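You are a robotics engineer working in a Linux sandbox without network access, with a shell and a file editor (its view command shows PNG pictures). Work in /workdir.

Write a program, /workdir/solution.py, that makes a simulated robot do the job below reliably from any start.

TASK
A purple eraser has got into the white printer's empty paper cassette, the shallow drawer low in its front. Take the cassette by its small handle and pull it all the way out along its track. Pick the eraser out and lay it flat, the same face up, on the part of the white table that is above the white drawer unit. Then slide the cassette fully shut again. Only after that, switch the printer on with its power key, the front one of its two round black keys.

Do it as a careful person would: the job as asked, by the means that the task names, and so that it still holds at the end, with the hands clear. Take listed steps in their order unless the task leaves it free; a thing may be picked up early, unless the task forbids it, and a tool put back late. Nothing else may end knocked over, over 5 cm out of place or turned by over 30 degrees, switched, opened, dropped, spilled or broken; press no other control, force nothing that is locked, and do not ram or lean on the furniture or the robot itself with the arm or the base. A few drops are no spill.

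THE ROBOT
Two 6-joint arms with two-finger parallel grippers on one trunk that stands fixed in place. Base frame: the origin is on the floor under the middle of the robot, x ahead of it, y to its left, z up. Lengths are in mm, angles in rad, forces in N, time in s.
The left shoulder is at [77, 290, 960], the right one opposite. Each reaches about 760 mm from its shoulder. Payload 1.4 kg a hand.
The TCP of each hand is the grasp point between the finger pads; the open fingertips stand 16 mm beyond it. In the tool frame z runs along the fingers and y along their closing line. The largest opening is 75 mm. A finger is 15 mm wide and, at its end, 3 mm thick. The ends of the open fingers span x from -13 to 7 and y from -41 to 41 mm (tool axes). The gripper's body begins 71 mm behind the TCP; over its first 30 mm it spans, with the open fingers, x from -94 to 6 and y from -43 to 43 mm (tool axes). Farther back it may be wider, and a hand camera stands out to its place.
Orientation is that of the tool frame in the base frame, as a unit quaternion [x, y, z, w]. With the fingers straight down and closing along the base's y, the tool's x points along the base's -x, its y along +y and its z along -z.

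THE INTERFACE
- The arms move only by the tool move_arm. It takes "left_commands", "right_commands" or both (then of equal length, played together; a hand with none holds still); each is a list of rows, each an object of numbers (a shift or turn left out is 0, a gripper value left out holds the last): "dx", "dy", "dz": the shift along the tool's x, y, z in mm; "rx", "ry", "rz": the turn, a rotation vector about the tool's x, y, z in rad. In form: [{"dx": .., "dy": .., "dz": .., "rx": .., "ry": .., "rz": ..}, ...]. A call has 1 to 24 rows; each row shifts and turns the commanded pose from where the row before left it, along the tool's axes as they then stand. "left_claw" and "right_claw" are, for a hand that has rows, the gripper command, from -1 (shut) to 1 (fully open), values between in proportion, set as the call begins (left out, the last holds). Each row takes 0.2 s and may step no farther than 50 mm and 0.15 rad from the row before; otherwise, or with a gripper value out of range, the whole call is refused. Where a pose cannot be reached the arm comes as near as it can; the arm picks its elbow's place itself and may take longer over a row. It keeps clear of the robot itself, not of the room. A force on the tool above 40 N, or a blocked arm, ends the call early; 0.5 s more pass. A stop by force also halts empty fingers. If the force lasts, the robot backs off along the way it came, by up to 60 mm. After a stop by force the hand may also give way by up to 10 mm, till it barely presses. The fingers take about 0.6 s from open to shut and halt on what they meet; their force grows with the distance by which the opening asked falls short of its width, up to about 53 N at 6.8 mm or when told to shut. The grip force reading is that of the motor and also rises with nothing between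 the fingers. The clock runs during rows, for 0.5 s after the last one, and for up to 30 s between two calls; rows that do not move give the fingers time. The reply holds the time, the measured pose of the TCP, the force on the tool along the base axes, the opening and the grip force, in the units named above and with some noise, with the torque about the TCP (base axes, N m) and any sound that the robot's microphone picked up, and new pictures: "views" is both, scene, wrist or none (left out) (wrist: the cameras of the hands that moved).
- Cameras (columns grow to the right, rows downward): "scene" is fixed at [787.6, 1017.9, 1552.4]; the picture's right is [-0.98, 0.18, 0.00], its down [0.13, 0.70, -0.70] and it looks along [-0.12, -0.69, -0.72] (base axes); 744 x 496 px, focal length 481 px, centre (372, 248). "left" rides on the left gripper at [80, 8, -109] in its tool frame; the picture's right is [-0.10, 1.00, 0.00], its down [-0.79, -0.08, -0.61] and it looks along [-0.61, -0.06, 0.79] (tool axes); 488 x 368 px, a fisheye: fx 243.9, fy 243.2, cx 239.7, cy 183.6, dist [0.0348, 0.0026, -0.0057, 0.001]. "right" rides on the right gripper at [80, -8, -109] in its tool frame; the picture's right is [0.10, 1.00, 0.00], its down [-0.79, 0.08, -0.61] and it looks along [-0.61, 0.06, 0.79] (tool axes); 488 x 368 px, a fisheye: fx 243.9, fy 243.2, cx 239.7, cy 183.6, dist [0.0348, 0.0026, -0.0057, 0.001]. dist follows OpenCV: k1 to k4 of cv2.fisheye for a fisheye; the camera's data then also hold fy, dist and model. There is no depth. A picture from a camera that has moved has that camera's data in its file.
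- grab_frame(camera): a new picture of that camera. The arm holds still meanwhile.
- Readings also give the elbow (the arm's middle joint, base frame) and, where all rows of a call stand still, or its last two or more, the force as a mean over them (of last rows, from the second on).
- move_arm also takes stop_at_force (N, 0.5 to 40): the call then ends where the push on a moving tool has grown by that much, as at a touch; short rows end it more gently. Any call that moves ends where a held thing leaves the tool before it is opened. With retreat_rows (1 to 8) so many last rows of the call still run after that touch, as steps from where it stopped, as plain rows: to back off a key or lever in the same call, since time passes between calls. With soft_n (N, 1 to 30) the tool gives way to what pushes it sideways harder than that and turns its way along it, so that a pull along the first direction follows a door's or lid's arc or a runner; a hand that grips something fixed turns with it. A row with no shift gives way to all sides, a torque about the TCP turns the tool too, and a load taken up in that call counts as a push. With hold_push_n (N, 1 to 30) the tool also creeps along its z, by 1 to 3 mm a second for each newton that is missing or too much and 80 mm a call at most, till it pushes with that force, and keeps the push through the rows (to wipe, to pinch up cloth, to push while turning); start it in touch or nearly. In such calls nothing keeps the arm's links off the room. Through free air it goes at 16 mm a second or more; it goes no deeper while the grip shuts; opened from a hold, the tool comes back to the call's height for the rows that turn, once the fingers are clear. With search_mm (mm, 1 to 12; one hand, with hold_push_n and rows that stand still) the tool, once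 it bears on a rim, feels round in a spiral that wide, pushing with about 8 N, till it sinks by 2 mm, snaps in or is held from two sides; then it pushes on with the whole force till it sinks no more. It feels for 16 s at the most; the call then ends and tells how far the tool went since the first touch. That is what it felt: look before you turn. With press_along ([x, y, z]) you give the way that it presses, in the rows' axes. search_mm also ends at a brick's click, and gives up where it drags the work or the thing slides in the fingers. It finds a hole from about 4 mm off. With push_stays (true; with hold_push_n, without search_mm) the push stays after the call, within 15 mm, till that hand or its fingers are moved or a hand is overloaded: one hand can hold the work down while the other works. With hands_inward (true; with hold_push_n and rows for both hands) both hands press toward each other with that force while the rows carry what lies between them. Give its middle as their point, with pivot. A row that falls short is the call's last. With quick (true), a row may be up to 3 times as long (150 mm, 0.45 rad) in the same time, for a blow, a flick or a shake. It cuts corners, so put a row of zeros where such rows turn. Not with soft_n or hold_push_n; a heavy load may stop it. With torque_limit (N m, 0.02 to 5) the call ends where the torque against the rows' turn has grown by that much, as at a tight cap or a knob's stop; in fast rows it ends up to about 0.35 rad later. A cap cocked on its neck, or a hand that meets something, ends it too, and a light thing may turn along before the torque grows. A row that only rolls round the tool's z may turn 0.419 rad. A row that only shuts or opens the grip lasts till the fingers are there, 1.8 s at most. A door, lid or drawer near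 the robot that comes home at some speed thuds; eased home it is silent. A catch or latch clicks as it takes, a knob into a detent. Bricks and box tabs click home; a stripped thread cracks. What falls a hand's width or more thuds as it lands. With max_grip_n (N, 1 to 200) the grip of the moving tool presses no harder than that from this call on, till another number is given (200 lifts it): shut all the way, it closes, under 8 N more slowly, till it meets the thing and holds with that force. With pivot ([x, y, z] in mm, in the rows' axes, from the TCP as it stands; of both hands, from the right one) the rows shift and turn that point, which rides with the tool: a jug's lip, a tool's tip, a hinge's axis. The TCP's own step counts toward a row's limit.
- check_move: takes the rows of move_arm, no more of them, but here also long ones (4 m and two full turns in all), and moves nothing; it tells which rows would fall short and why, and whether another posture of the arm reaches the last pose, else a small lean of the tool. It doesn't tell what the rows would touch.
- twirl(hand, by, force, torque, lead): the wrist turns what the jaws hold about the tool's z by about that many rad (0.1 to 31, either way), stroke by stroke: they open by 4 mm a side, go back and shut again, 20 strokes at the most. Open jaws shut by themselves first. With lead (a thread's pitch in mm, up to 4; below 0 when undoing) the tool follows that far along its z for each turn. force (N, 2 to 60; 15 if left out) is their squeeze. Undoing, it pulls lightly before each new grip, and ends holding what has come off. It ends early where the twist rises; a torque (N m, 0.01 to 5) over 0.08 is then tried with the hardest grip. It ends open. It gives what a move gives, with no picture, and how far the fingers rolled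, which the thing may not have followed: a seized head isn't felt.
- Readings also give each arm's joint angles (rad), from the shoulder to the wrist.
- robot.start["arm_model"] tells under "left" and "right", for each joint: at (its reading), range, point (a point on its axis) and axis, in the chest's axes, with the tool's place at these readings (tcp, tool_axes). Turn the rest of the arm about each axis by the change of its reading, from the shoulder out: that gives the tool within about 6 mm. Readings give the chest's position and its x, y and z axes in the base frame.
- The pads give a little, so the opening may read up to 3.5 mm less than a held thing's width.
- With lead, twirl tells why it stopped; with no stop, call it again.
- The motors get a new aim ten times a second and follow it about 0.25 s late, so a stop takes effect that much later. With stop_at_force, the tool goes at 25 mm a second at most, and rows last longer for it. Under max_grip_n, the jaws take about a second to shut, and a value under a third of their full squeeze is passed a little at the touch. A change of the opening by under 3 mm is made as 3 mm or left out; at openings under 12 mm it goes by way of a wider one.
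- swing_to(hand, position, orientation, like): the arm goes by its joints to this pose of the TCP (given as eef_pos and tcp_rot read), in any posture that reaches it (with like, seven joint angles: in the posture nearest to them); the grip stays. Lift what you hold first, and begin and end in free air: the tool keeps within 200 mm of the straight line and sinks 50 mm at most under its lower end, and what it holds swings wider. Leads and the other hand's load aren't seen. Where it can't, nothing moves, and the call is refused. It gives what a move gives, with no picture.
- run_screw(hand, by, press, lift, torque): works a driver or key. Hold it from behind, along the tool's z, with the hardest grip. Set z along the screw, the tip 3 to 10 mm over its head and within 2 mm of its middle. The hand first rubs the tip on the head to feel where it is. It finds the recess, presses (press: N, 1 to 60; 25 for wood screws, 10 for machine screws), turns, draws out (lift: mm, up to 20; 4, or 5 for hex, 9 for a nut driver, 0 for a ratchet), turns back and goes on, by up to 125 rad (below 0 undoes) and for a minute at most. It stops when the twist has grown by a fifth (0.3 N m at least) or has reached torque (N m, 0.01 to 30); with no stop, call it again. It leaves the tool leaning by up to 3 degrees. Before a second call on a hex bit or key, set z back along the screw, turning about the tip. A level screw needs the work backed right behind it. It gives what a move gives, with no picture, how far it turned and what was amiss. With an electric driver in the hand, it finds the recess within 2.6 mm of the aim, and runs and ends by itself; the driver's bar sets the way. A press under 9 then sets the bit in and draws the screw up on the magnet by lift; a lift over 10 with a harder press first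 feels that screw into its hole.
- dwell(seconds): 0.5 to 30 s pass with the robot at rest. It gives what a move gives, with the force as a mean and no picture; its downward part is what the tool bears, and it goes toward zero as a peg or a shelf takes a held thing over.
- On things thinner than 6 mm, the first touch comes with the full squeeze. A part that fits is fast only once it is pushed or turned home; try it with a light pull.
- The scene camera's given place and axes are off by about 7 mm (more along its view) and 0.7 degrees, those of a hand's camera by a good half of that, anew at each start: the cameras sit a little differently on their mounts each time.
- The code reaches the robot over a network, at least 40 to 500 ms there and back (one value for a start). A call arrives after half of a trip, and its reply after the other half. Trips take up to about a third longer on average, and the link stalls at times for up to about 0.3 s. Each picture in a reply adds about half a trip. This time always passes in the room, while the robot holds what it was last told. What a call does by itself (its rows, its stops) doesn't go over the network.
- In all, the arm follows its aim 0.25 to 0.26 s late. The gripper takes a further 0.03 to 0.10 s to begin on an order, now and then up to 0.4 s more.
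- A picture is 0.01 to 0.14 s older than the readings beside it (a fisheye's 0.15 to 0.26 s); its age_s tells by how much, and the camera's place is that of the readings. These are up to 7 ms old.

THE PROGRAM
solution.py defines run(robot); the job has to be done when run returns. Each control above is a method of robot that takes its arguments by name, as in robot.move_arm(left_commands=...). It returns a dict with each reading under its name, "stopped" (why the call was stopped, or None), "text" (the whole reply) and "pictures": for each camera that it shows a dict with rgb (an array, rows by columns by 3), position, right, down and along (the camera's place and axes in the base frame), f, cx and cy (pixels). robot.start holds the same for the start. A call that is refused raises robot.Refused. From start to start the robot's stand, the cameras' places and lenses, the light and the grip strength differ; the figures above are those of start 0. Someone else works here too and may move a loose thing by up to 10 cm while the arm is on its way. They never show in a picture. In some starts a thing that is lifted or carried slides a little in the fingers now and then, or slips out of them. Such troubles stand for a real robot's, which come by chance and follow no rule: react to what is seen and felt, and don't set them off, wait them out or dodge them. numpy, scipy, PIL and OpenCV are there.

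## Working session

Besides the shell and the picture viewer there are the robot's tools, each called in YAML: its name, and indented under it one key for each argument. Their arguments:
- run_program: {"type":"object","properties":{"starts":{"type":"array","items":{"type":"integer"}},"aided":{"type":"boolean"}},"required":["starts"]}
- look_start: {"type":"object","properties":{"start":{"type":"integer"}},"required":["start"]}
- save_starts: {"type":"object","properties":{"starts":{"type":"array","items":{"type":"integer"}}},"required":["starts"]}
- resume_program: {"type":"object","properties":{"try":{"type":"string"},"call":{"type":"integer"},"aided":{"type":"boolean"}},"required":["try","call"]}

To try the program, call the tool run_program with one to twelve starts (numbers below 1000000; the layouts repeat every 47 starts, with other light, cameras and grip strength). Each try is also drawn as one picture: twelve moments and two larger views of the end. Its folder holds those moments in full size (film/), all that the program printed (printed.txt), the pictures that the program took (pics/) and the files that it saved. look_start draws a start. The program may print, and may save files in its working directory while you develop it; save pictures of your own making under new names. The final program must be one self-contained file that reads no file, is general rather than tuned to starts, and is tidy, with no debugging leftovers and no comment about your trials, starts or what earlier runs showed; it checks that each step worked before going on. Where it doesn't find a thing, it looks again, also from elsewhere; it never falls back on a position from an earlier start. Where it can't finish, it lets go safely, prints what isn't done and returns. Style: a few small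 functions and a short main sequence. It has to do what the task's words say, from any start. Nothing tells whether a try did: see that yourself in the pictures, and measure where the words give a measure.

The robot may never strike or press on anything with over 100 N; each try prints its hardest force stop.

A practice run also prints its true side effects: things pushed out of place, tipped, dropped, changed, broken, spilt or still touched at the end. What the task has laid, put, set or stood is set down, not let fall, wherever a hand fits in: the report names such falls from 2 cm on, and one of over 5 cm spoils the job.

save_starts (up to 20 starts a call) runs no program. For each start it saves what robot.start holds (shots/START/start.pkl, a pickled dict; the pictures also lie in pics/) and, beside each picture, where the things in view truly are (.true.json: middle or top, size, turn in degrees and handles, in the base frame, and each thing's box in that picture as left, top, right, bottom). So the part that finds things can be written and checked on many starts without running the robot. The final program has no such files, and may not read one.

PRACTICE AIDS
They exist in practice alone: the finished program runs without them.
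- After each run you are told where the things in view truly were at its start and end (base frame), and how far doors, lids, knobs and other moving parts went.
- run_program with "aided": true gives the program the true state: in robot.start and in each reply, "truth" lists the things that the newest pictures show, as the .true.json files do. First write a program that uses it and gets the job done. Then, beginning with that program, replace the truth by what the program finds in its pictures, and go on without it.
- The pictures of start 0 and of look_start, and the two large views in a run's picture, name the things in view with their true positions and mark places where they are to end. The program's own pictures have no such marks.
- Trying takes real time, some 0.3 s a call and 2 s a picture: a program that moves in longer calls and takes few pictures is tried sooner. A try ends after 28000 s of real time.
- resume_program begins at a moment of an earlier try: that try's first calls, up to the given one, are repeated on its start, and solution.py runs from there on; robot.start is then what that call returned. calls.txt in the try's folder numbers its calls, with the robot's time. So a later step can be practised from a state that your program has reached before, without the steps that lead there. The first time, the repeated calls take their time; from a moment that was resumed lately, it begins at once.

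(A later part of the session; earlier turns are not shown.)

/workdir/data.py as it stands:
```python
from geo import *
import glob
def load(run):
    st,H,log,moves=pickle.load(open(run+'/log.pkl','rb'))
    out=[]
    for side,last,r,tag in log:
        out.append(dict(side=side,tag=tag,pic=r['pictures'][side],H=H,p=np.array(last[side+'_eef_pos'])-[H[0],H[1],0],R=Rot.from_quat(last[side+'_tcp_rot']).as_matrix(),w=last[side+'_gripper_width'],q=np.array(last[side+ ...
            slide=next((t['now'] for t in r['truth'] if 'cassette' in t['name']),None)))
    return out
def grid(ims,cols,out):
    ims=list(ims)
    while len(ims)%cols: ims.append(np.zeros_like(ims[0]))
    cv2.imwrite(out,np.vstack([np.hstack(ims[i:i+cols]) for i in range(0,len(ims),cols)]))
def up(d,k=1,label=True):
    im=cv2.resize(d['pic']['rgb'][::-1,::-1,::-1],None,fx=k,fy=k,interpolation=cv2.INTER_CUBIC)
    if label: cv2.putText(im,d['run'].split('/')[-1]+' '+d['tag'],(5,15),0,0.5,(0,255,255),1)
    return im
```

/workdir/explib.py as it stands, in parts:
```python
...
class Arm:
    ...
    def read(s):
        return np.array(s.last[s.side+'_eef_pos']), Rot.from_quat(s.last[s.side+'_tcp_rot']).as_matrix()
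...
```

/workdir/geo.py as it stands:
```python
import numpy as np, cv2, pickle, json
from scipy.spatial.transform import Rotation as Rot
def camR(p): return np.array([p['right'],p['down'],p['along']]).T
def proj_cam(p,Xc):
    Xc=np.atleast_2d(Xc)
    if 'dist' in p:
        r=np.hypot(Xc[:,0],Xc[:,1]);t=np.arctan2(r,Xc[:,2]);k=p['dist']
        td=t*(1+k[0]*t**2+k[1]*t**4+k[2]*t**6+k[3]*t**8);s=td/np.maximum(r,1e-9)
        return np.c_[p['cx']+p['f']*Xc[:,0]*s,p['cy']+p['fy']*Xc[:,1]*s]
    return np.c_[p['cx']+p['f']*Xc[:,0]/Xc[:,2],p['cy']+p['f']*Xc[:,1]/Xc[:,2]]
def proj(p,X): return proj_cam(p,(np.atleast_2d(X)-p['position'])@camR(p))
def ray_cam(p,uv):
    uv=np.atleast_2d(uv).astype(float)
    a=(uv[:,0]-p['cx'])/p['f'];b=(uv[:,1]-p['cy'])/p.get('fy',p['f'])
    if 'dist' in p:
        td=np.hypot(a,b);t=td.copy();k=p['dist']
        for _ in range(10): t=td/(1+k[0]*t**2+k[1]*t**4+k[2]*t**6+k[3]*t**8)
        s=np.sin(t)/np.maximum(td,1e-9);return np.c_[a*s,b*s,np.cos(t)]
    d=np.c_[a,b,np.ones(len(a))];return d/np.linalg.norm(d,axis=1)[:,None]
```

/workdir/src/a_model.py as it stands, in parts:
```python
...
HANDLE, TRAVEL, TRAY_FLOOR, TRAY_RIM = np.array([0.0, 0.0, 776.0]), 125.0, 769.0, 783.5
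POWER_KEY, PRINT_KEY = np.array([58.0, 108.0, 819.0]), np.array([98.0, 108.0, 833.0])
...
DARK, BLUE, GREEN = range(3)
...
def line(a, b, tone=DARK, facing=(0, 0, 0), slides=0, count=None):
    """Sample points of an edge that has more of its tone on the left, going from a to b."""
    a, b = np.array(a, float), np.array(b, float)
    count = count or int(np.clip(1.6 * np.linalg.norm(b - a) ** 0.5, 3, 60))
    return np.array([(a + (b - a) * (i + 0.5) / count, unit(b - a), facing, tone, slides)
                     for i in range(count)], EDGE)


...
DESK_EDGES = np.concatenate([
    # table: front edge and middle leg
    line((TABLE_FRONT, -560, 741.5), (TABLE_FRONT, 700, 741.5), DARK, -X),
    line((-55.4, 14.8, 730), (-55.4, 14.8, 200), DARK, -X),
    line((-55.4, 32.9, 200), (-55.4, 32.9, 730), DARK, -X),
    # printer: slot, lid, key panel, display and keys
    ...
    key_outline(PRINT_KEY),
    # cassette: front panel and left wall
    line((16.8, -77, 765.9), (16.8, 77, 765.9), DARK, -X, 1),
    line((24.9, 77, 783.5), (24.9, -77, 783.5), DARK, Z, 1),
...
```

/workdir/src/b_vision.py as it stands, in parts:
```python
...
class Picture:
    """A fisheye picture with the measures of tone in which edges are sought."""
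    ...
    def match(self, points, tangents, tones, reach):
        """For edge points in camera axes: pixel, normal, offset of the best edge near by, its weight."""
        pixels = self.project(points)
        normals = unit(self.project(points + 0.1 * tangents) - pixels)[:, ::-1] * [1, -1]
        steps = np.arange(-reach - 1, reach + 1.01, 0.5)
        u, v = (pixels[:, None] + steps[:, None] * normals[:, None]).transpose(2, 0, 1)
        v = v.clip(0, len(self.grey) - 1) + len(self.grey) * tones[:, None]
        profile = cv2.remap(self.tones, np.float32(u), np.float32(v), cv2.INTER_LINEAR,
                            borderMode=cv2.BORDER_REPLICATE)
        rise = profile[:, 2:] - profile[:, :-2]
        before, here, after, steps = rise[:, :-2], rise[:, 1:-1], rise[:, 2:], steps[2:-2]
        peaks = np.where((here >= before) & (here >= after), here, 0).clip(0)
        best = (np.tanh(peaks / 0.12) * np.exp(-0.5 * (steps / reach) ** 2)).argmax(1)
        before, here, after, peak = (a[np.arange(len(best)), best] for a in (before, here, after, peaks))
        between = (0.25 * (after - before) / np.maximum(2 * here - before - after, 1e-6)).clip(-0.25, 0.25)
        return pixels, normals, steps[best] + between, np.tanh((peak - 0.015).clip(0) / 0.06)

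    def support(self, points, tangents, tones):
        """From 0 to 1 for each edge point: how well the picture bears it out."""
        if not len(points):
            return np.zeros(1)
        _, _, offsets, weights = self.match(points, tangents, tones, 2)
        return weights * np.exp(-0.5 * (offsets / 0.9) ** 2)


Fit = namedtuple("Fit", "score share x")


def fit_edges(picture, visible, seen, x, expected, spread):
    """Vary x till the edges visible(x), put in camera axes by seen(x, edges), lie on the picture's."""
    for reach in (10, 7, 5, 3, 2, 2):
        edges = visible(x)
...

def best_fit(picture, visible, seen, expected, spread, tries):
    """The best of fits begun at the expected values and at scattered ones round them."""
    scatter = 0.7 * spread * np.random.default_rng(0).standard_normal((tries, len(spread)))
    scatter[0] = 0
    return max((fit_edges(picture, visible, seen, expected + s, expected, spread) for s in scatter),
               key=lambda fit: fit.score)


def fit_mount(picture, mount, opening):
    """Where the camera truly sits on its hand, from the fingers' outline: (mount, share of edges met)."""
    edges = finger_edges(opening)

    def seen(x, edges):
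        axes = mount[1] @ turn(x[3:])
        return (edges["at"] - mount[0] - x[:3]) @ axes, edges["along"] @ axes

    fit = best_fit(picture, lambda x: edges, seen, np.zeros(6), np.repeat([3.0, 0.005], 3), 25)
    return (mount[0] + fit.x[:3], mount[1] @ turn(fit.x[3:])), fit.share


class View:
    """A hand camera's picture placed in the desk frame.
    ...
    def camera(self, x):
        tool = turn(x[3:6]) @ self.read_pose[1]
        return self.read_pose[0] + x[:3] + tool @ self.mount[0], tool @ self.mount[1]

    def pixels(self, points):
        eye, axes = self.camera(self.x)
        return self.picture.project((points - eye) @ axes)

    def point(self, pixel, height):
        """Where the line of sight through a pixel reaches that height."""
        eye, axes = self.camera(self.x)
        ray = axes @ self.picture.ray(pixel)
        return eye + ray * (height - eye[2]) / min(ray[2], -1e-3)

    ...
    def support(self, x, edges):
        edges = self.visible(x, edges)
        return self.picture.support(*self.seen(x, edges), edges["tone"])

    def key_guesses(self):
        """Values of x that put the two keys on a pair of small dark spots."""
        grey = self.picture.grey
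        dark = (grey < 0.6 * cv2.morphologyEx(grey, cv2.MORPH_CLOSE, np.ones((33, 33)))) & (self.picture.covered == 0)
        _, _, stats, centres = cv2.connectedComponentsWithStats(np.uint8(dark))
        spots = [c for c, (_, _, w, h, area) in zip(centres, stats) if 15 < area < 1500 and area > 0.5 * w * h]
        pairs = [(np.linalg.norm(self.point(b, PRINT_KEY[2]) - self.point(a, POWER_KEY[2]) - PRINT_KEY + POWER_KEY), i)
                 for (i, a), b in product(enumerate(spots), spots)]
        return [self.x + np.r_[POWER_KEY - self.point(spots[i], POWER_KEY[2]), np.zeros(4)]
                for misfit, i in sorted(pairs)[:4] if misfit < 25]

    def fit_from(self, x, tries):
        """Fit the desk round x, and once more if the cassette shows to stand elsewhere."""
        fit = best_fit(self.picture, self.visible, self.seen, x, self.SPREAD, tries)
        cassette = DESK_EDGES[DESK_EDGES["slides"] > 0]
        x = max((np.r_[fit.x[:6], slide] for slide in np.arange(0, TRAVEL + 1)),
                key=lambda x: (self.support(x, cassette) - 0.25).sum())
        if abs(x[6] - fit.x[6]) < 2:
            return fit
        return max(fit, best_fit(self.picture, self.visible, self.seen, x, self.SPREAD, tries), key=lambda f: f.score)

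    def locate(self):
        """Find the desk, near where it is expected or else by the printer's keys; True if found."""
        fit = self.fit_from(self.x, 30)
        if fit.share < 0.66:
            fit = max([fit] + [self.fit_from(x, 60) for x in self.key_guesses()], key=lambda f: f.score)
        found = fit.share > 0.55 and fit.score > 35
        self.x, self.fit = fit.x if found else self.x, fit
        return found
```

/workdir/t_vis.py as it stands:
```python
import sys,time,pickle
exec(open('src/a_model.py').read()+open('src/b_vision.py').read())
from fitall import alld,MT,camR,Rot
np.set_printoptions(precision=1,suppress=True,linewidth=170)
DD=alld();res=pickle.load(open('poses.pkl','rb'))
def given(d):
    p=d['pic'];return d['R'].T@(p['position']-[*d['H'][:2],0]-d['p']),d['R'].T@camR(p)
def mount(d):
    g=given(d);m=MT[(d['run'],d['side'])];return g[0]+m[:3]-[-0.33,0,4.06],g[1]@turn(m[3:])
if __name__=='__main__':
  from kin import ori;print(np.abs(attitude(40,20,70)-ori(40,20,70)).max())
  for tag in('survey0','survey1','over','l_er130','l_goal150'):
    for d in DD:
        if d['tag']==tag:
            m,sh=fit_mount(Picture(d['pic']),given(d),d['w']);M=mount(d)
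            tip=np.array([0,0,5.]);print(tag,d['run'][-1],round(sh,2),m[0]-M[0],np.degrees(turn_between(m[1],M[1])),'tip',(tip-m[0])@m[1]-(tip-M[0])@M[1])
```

```bash
cd /workdir; cat > t_loc.py <<'EOF'
from t_vis import *
from multiprocessing import Pool
def one(i):
    d=DD[i];r=res[i];rng=np.random.default_rng(i)
    far=d['tag'] in('survey0','survey1','l_er130','l_goal150','over')
    x0=np.r_[rng.uniform(-90,90,2),np.zeros(5)] if far else r[0]+np.r_[rng.normal(0,5,3),rng.normal(0,.02,3),0]
    if not far and r[2]<0.55: x0=res[i-1][0].copy()
    x0[6]=d['slide'] if i%3 else 125-d['slide']
    v=View(Picture(d['pic']),(d['p'],d['R']),mount(d),d['w'],x0);t=time.time();ok=v.locate()
    e=v.fit.x-r[0]
    return (d['run'][-1],d['tag'],ok,round(v.fit.score),round(v.fit.share,2),e[:3],np.degrees(e[3:6]),round(v.fit.x[6]-d['slide'],1),round(time.time()-t,1))
with Pool(2) as p: out=p.map(one,range(len(DD)))
for o in out:
    if not o[2] or np.abs(o[5]).max()>2 or abs(o[7])>1.5: print(*o)
print(len(out),np.median([o[4] for o in out]),np.percentile([o[4] for o in out],10),np.median([o[-1] for o in out]))
EOF
OMP_NUM_THREADS=1 OPENBLAS_NUM_THREADS=1 python3 t_loc.py
```

```text
0 survey0 True 140 0.82 [-0.1 -0.8  0.5] [0.1 0.1 0.1] 5.7 0.6
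0 survey1 True 157 0.84 [-0.2 -0.   0.8] [0.  0.1 0. ] 6.0 0.9
0 l_er130 True 93 0.62 [ 0.9  0.1 -0.1] [-0.   0.  -0.1] -12.8 1.7
0 l_goal150 True 65 0.71 [ 4.8  0.3 -2.3] [-0.3 -0.1 -0.6] -3.8 0.5
0 l_key70 True 117 0.78 [-0.  -0.2 -0.2] [ 0.  -0.1  0. ] -3.2 0.6
0 l_key30 True 100 0.74 [ 0.1 -0.1 -0.1] [ 0. -0.  0.] -41.8 0.5
1 survey0 False 13 0.32 [ 70.9 -67.8 -21.8] [ 1.9 -0.5  1.7] 58.5 2.3
1 survey1 True 127 0.77 [0.2 0.6 0.1] [-0.1  0.  -0.1] 7.2 0.6
1 near8 True 36 0.61 [-0.   0.3 -0. ] [ 0.  -0.  -0.1] 96.6 4.0
1 l_goal150 True 81 0.74 [-0.2  0.   0.2] [ 0. -0.  0.] -3.0 1.4
1 l_key70 True 125 0.81 [-0.1  0.1  0.1] [ 0.  0. -0.] -3.6 0.3
1 l_key30 True 102 0.76 [-0. -0. -0.] [ 0. -0. -0.] -21.0 0.5
2 held True 114 0.82 [ 0.  -0.1  0. ] [ 0. -0.  0.] 7.1 0.5
2 over False -18 0.04 [ 53.1 -10.   21.1] [ 7.6 -4.7 -3.8] 125.2 0.5
2 l_er130 False 5 0.29 [41.6  0.6 14.5] [-0.1  0.3 -0.2] 62.2 0.6
2 l_key70 True 113 0.77 [-0.2  0.   0.3] [0.  0.1 0.1] 7.4 0.6
3 survey0 True 142 0.77 [0.  0.1 0.9] [-0.   0.1  0. ] 5.1 1.2
3 survey1 True 169 0.78 [ 0.1 -0.1 -0.3] [-0. -0.  0.] 6.4 0.6
3 near80 True 140 0.8 [-0. -0. -0.] [ 0. -0.  0.] 7.4 0.5
3 r_key70 True 59 0.79 [-0.1 -0.1  0. ] [ 0. -0.  0.] -76.0 0.5
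3 r_key30 True 45 0.66 [-0.1 -0.1  0. ] [ 0.  0. -0.] -118.0 0.5
3 l_goal150 True 82 0.79 [0.4 0.9 0.4] [-0.   0.1 -0.1] -5.0 0.5
3 l_key70 True 117 0.81 [-0.1  0.   0. ] [ 0. -0.  0.] -5.0 0.5
4 survey1 True 84 0.57 [ 4.5 -1.1 -1.2] [-0.1  0.1  0.2] 60.2 1.6
4 pulled True 136 0.82 [-1.4 13.2  1.1] [-0.   0.2 -0.1] -1.0 0.3
4 back True 131 0.79 [-1.4 12.3  1.8] [ 0.   0.2 -0.1] -0.7 0.6
4 over True 81 0.65 [ 0.1 -0.1 -0.1] [-0. -0.  0.] 67.6 2.9
4 r_key70 True 49 0.79 [-13.7   8.4   6.2] [-0.   1.3 -1.6] 0.0 0.2
4 l_er130 True 125 0.71 [-0.2 -0.1 -0. ] [ 0. -0.  0.] 7.2 1.6
4 l_key70 True 117 0.75 [-0.1 -0.1  0.1] [-0.  0.  0.] 7.1 0.5
4 l_key30 True 92 0.7 [ 0.2 -0.1 -0.1] [-0. -0.  0.] 6.8 0.5
5 survey0 True 115 0.8 [-0.4 -0.6 -0.2] [ 0.1 -0.1  0.1] 6.0 0.5
5 survey1 True 138 0.83 [-0.4 -0.1  2.2] [0.  0.3 0. ] 5.9 0.9
5 near35 True 96 0.81 [-0.  0.  0.] [ 0.  0. -0.] 99.8 0.5
5 l_er130 False -11 0.21 [ 91.4 -31.2  28.1] [ 0.3 -3.9  0.4] -1.4 0.3
5 l_goal150 True 77 0.74 [-0.2 -0.6 -0.5] [-0.  -0.   0.1] -67.1 1.4
5 l_key70 True 104 0.7 [ 0.1 -0.1 -0.1] [ 0.  -0.1 -0. ] -26.2 0.5
5 l_key30 True 84 0.78 [-0.1  0.   0. ] [ 0. -0.  0.] -46.1 0.5
6 survey0 True 112 0.8 [ 0.  -1.   0.9] [0.1 0.1 0.1] 6.5 0.3
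6 survey1 False 52 0.55 [ 57.7 -12.8  -2.6] [0.5 2.2 1.1] 62.0 1.0
6 over True 85 0.71 [-0.3  0.5  0.5] [ 0.   0.1 -0.1] -26.7 0.6
6 r_er35 True 48 0.63 [ 6.6  2.6 -2.2] [-0.5  0.  -0.7] -4.3 3.7
6 l_goal150 True 86 0.75 [-0.4 -1.6 -0.7] [ 0.  -0.1  0.2] -61.9 0.5
6 l_key70 True 137 0.81 [-0.4  0.2  0.2] [0. 0. 0.] -3.1 0.3
6 l_key30 True 97 0.75 [-0.2  0.2  0.1] [ 0. -0. -0.] -8.9 0.6
7 over False -20 0.18 [-35.1  54.7  11.6] [0.2 1.1 2.9] 18.5 0.6
7 r_key70 True 75 0.74 [-0.   0.2 -0. ] [ 0.  0. -0.] 7.6 0.5
7 l_er130 True 123 0.69 [0.1 0.2 0.1] [ 0.  0. -0.] 7.2 1.6
7 l_er35 True 123 0.71 [ 0.5 16.8 -1. ] [-0.2 -0.3  0.1] 0.8 0.3
7 l_goal150 True 85 0.78 [2.4 3.5 0.5] [-0.2  0.4 -0.5] 0.4 0.3
7 l_key70 True 120 0.77 [-0.1 -0.   0. ] [-0.  0.  0.] 7.3 0.5
7 l_key30 True 85 0.75 [-0.5  8.3  0.5] [ 0.   0.2 -0.1] -0.4 0.3
143 0.78 0.634 0.5
```

```bash
cd /workdir; cat > t_sl.py <<'EOF'
from t_vis import *
import matplotlib; matplotlib.use('Agg'); import matplotlib.pyplot as plt
EOF
python3 -c "import matplotlib; print(matplotlib.__version__)"; cat > t_sl.py <<'EOF'
from t_vis import *
from data import up,grid
segs={'low':line((16.8, -77, 765.9), (16.8, 77, 765.9), DARK, -X, 1),
 'rear':line((24.9, 77, 783.5), (24.9, -77, 783.5), DARK, Z, 1),
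 'endR':line((16.4, -78.4, 782), (16.4, -78.4, 766), DARK, -X, 1),
 'endL':line((17.6, 79.9, 766), (17.6, 79.9, 782), DARK, -X, 1),
 'wall':line((30, 79.3, 766.3), (140, 79.3, 766.3), DARK, Y, 1)}
ims=[]
for d,r in zip(DD,res):
    if (d['run'][-1],d['tag']) in (('0','survey1'),('3','near80'),('2','l_key70'),('5','near35'),('6','near80'),('1','near80')):
        v=View(Picture(d['pic']),(d['p'],d['R']),mount(d),d['w'],r[0]);print(d['run'],d['tag'])
        for k,e in segs.items(): print('%5s'%k,np.array([(v.support(np.r_[r[0][:6],s],e)-.25).sum() for s in range(-2,14)]).round().astype(int))
        c=([487,367]-v.pixels(np.array([10,20,776.]))).astype(int);im=up(d,6,False);ims.append(cv2.copyMakeBorder(im,500,500,500,500,0)[c[1]*6+100:c[1]*6+900,c[0]*6+200:c[0]*6+800])
grid(ims,3,'pics/a.png')
EOF
python3 t_sl.py
```

```text
runs/007_start0 survey1
  low [ 3  5  5  4  2  2  2  3  4  3  1 -1 -3 -4 -5 -5]
 rear [ 0  0  0 -4 -2  2  6  9 13 13 11  7  3 -1 -3 -4]
 endR [ 4  4  4  4  3  2  1  1  0 -1 -1 -1 -1 -1 -1 -1]
 endL [4 4 4 4 4 4 4 3 3 3 2 2 2 1 1 0]
 wall [0 0 0 0 0 0 0 0 0 0 0 0 0 0 0 0]
runs/007_start1 near80
  low [-1  2  4  2 -2 -4 -4 -4 -3 -1  2  2 -1 -4 -5 -5]
 rear [ 0  0  0 -2 -1 -2 -3 -1  4  9  7  1 -3 -3 -3 -3]
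 endR [ 1  2  2  1  0 -1 -1 -1 -1 -1 -1 -1 -1 -1 -1 -1]
 endL [ 4  4  4  4  3  3  3  2  2  1  1  0  0  0 -1 -1]
 wall [0 0 0 0 0 0 0 0 0 0 0 0 0 0 0 0]
runs/007_start2 l_key70
  low [ 0  3  4  2 -1 -2 -3 -1  1  2  1 -1 -3 -4 -5 -5]
 rear [ 0  0  0 -4 -4 -4 -1  3  8 12 12  8  3 -1 -4 -5]
 endR [ 0  2  4  3  0 -1 -1  0  0  0 -1 -1 -1 -1 -1 -1]
 endL [ 0  2  4  3  1 -1 -2 -2 -2 -1 -1 -1 -1 -2 -2 -2]
 wall [0 0 0 0 0 0 0 0 0 0 0 0 0 0 0 0]
runs/007_start3 near80
  low [-3  1  4  2 -1 -4 -5 -5 -4 -1  1  1 -1 -3 -5 -5]
 rear [ 0  0  0 -3 -3 -3 -3  1  6 11 10  3 -2 -4 -5 -5]
 endR [ 0  1  1  0 -1 -1 -1 -1 -1 -1 -1 -1 -1 -1 -1 -1]
 endL [4 4 4 4 3 3 3 2 2 2 1 1 1 1 0 0]
 wall [0 0 0 0 0 0 0 0 0 0 0 0 0 0 0 0]
runs/007_start5 near35
  low [-3  0  2  0 -4 -5 -4 -4 -5 -4 -3 -1 -1 -2 -4 -5]
 rear [ 0  0  0  1  3  1 -2 -2  3  7  3 -1 -2 -2 -2 -2]
 endR [-1  0  1  0  0 -1 -1 -1 -1 -1 -1 -1 -1 -1 -1 -2]
 endL [ 3  3  3  3  3  2  2  1  0  0  0 -1 -1 -1 -1 -1]
 wall [0 0 0 0 0 0 0 0 0 0 0 0 0 0 0 0]
runs/007_start6 near80
  low [-1  3  4  1 -2 -4 -4 -4 -4 -2  0  1  1 -2 -4 -5]
 rear [ 0  0  0 -1  0 -1 -2  0  5  9  6  1 -2 -3 -3 -3]
 endR [ 1  2  2  1  0 -1 -1 -1 -1 -1 -1 -1 -1 -1 -1 -1]
 endL [4 4 4 3 3 3 2 2 2 1 1 1 1 0 0 0]
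 wall [0 0 0 0 0 0 0 0 0 0 0 0 0 0 0 0]Traceback (most recent call last):
  File "<string>", line 1, in <module>
    import matplotlib; print(matplotlib.__version__)
    ^^^^^^^^^^^^^^^^^
ModuleNotFoundError: No module named 'matplotlib'
```

View /workdir/pics/a.png

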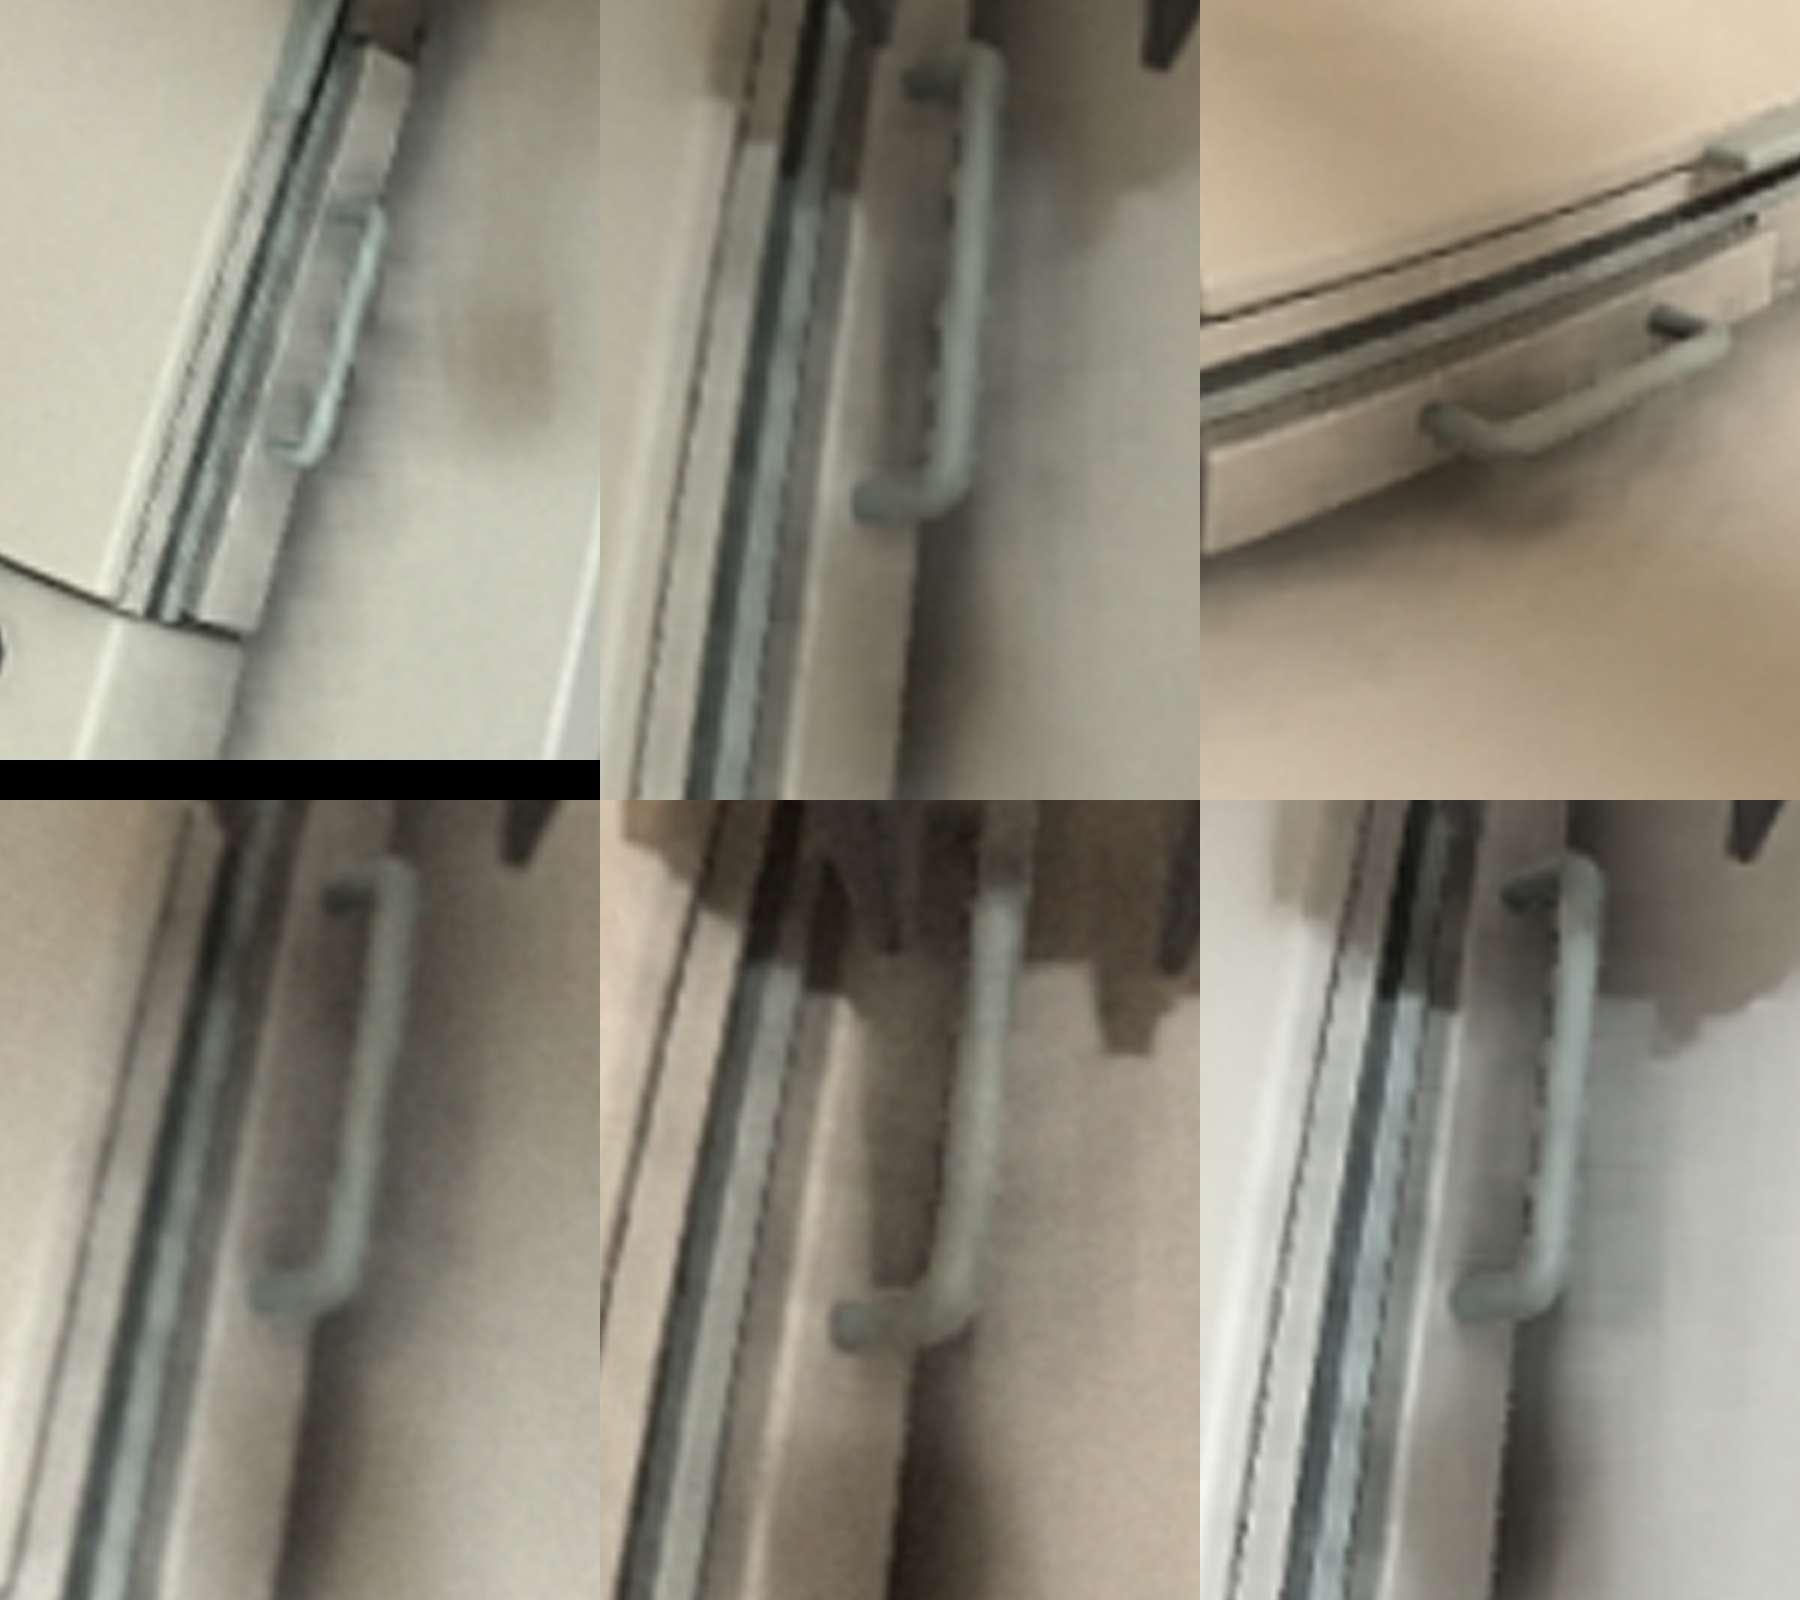

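```bash
cd /workdir; python3 - <<'EOF'
s=open('src/a_model.py').read()
s=s.replace('''    # cassette: front panel and left wall
''','''    # cassette: handle, front panel and left wall
    line((1.6, -29, 778.2), (1.6, 29, 778.2), BLUE, -X, 1)[::-1],
    line((-1.6, 29, 773.8), (-1.6, -29, 773.8), BLUE, -X, 1),
    line((17.8, 77, 783.5), (17.8, -77, 783.5), DARK, Z, 1),
''').replace("BLUE, -X, 1)[::-1]","BLUE, -X, 1)")
open('src/a_model.py','w').write(s)
EOF
cat > t_heat.py <<'EOF'
from t_vis import *
def prof(segs,sel):
    V=[(View(Picture(d['pic']),(d['p'],d['R']),mount(d),d['w'],r[0]),r[0]) for d,r in zip(DD,res) if r[2]>0.6 and sel(d)]
    for k,e in segs.items():
        out=[]
        for s in np.arange(-4,4.1,1):
            a=[v.support(x+np.r_[np.zeros(6),s],e) for v,x in V];out.append(np.concatenate([b for b in a if len(b)>1]).mean())
        print(k,(np.array(out)*100).round().astype(int))
segs={'barU':line((1.6, -29, 778.2), (1.6, 29, 778.2), BLUE, -X, 1),'barU-':line((1.6, 29, 778.2), (1.6, -29, 778.2), BLUE, -X, 1),
'barL':line((-1.6, 29, 773.8), (-1.6, -29, 773.8), BLUE, -X, 1),'barL-':line((-1.6, -29, 773.8), (-1.6, 29, 773.8), BLUE, -X, 1),
'barUg':line((1.6, -29, 778.2), (1.6, 29, 778.2), GREEN, -X, 1),'barLg':line((-1.6, 29, 773.8), (-1.6, -29, 773.8), GREEN, -X, 1),
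'top':line((17.8, 77, 783.5), (17.8, -77, 783.5), DARK, Z, 1),'top-':line((17.8, -77, 783.5), (17.8, 77, 783.5), DARK, Z, 1)}
print('shut');prof(segs,lambda d:d['slide']<5);print('open');prof(segs,lambda d:d['slide']>5)
EOF
python3 t_heat.py
```

```text
shut
barU [18 28 41 48 40 24 12  6  2]
barU- [2 1 0 0 0 0 0 0 1]
barL [ 4  8 17 32 47 46 32 20 12]
barL- [1 0 0 0 0 0 0 0 1]
barUg [8 9 9 6 3 2 1 0 0]
barLg [1 2 3 6 8 9 8 6 5]
top [26 30 44 67 84 70 44 25 13]
top- [ 7  3  1  0  1  2  8 19 26]
open
barU [ 6  5 14 34 24 11  4  0  1]
barU- [15 30 30 15  3  0  0  0  1]
barL [ 0  0  0  1 18 31 11  4  5]
barL- [ 4  2  1  1 10 33 38 21  8]
barUg [ 6 23 40 26  6  1  0  0  0]
barLg [ 0  0  0  1 16 51 48 20  5]
top [ 1  1  7 29 40 13  2  0  0]
top- [ 0  0  0  1  4 21 52 52 27]
```

```bash
cd /workdir; python3 - <<'EOF'
s=open('src/a_model.py').read()
s=s.replace("(1.6, -29, 778.2), (1.6, 29, 778.2)","(2.4, -29, 778.2), (2.4, 29, 778.2)").replace("(-1.6, 29, 773.8), (-1.6, -29, 773.8)","(-2.2, 29, 773.8), (-2.2, -29, 773.8)")
open('src/a_model.py','w').write(s)
s=open('src/b_vision.py').read()
a=s.index('def best_fit');b=s.index('def fit_mount')
s=s[:a]+'''def scattered(x, spread, count):
    """x itself and values strewn round it."""
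    return x + np.r_[[0 * spread], 0.7 * spread * np.random.default_rng(0).standard_normal((count, len(x)))]


'''+s[b:]
s=s.replace('''    fit = best_fit(picture, lambda x: edges, seen, np.zeros(6), np.repeat([3.0, 0.005], 3), 25)
''','''    given, spread = np.zeros(6), np.repeat([3.0, 0.005], 3)
    fit = best(fit_edges(picture, lambda x: edges, seen, x, given, spread) for x in scattered(given, spread, 25))
''')
s=s.replace('''Fit = namedtuple("Fit", "score share x")
''','''Fit = namedtuple("Fit", "score share x")


def best(fits):
    return max(fits, key=lambda fit: fit.score)
''')
s=s.replace("        best = (np.tanh(peaks","        pick = (np.tanh(peaks").replace("a[np.arange(len(best)), best]","a[np.arange(len(pick)), pick]").replace("steps[best]","steps[pick]")
a=s.index('    def key_guesses')
s=s[:a]+'''    def key_guesses(self):
        """Values of x that put the two keys on a pair of small dark spots."""
        grey = self.picture.grey
        dark = grey < 0.6 * cv2.morphologyEx(grey, cv2.MORPH_CLOSE, np.ones((33, 33)))
        _, _, stats, centres = cv2.connectedComponentsWithStats(np.uint8(dark & (self.picture.covered == 0)))
        spots = [c for c, (_, _, w, h, area) in zip(centres, stats) if 12 < area < 1500 and area > 0.45 * w * h]
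        guesses = []
        for x, spot in product(scattered(self.x, 1.3 * self.SPREAD, 200) if len(spots) > 1 else [], spots):
            x = x + np.r_[POWER_KEY - self.point(x, spot, POWER_KEY[2]), np.zeros(4)]
            size = np.linalg.norm(self.pixels(x, PRINT_KEY) - spot)
            miss = np.linalg.norm(spots - self.pixels(x, PRINT_KEY), axis=1).min()
            if miss < 0.25 * size:
                guesses.append((self.support(x, DESK_EDGES).mean(), x))
        return [x for _, x in sorted(guesses, key=lambda guess: -guess[0])[:80]]

    def fit(self, start, expected):
        return fit_edges(self.picture, self.visible, self.seen, start, expected, self.SPREAD)

    def locate(self):
        """Find the desk, near where it is expected or else by the printer's keys; True if found."""
        fit = best(self.fit(x, self.x) for x in scattered(self.x, self.SPREAD, 30))
        if fit.share < 0.66:
            fit = best([fit] + [self.fit(x, np.r_[x[:2], self.x[2:]]) for x in self.key_guesses()])
        cassette = DESK_EDGES[DESK_EDGES["slides"] > 0]
        other = max((np.r_[fit.x[:6], slide] for slide in np.arange(0, TRAVEL + 1)),
                    key=lambda x: (self.support(x, cassette) - 0.25).sum())
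        if abs(other[6] - fit.x[6]) > 2:
            rival = best(self.fit(x, other) for x in scattered(other, self.SPREAD, 10))
            fit = rival if rival.score > self.fit(fit.x, fit.x).score + 8 else fit
        self.x, self.last = fit.x, fit
        return fit.share > 0.52 and fit.score > 35
'''
s=s.replace('''    def pixels(self, points):
        eye, axes = self.camera(self.x)''','''    def pixels(self, x, points):
        eye, axes = self.camera(x)''').replace('''    def point(self, pixel, height):
        """Where the line of sight through a pixel reaches that height."""
        eye, axes = self.camera(self.x)''','''    def point(self, x, pixel, height):
        """Where the line of sight through a pixel reaches that height."""
        eye, axes = self.camera(x)''')
open('src/b_vision.py','w').write(s)
s=open('t_loc.py').read().replace('v.fit.','v.last.')
s=s.replace("x0[6]=d['slide'] if i%3 else 125-d['slide']","x0[6]=d['slide'] if i%3 or 'key' in d['tag'] or 'goal' in d['tag'] else 125-d['slide']")
open('t_loc.py','w').write(s)
EOF
OMP_NUM_THREADS=1 OPENBLAS_NUM_THREADS=1 python3 t_loc.py
```

```text
0 l_goal150 True 72 0.73 [3.  2.6 0.2] [-0.2  0.3 -0.5] -0.0 1.3
0 l_key70 True 116 0.78 [-0.4  0.1  0.1] [ 0. -0.  0.] -2.8 0.3
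1 survey0 False -13 0.21 [ 78.4 -68.7  12.8] [-1.5 -3.3 -1.8] -1.9 0.9
1 l_key70 True 126 0.81 [-0.1  0.1  0.2] [ 0.  0. -0.] -3.6 0.3
3 over True 142 0.74 [-0.  -0.1  0.3] [0.  0.1 0. ] -7.3 1.6
3 l_goal150 True 81 0.79 [ 3.5  2.5 -0.3] [-0.2  0.2 -0.6] -0.0 0.4
4 pulled True 146 0.77 [-1.4 13.3  1.1] [-0.   0.2 -0.1] -1.0 0.3
4 back True 143 0.75 [-1.4 12.3  1.7] [ 0.   0.2 -0.1] -0.8 1.8
4 r_key70 True 49 0.79 [-13.7   8.4   6.2] [-0.   1.3 -1.6] 0.0 0.2
4 l_goal150 True 80 0.78 [3.1 6.  1.5] [-0.3  0.6 -0.8] 0.7 0.3
6 survey1 False -3 0.26 [ 64.3   2.4 -15.9] [-1.5  0.8  1.9] 125.2 1.3
7 l_er35 True 125 0.69 [ 0.6 17.5 -0.8] [-0.1 -0.2 -0.2] 0.1 0.3
7 l_goal150 True 89 0.78 [2.5 3.7 0.5] [-0.2  0.4 -0.5] 0.4 0.3
7 l_key30 True 93 0.68 [-0.5  8.3  0.5] [-0.   0.2 -0.1] -0.2 0.3
143 0.76 0.67 0.4
```

```bash
cd /workdir; cat > t2.py <<'EOF'
from t_vis import *
from data import up,grid
ims=[]
for d,r in zip(DD,res):
    if (d['run'][-1],d['tag']) in (('1','survey0'),('6','survey1'),('1','survey1'),('3','over')):
        v=View(Picture(d['pic']),(d['p'],d['R']),mount(d),d['w'],r[0]);grey=v.picture.grey
        ratio=grey/cv2.morphologyEx(grey, cv2.MORPH_CLOSE, np.ones((33, 33)))
        k=v.pixels(r[0],np.array([POWER_KEY,PRINT_KEY])).round().astype(int);print(d['tag'],k,[ratio[b-3:b+4,a-3:a+4].min() for a,b in k])
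        im=up(d,2);m=cv2.resize(np.uint8((ratio<0.6)&(v.picture.covered==0))[::-1,::-1],None,fx=2,fy=2,interpolation=0)>0
        im[m]=(0,0,255);ims.append(im)
grid(ims,2,'pics/a.png')
EOF
python3 t2.py
```

```text
survey0 [[310 184]
 [304 201]] [np.float32(0.2258831), np.float32(0.8061403)]Traceback (most recent call last):
  File "/workdir/t2.py", line 8, in <module>
    k=v.pixels(r[0],np.array([POWER_KEY,PRINT_KEY])).round().astype(int);print(d['tag'],k,[ratio[b-3:b+4,a-3:a+4].min() for a,b in k])
                                                                                           ~~~~~~~~~~~~~~~~~~~~~~~~~~^^
    return umr_minimum(a, axis, None, out, keepdims, initial, where)
ValueError: zero-size array to reduction operation minimum which has no identity
```

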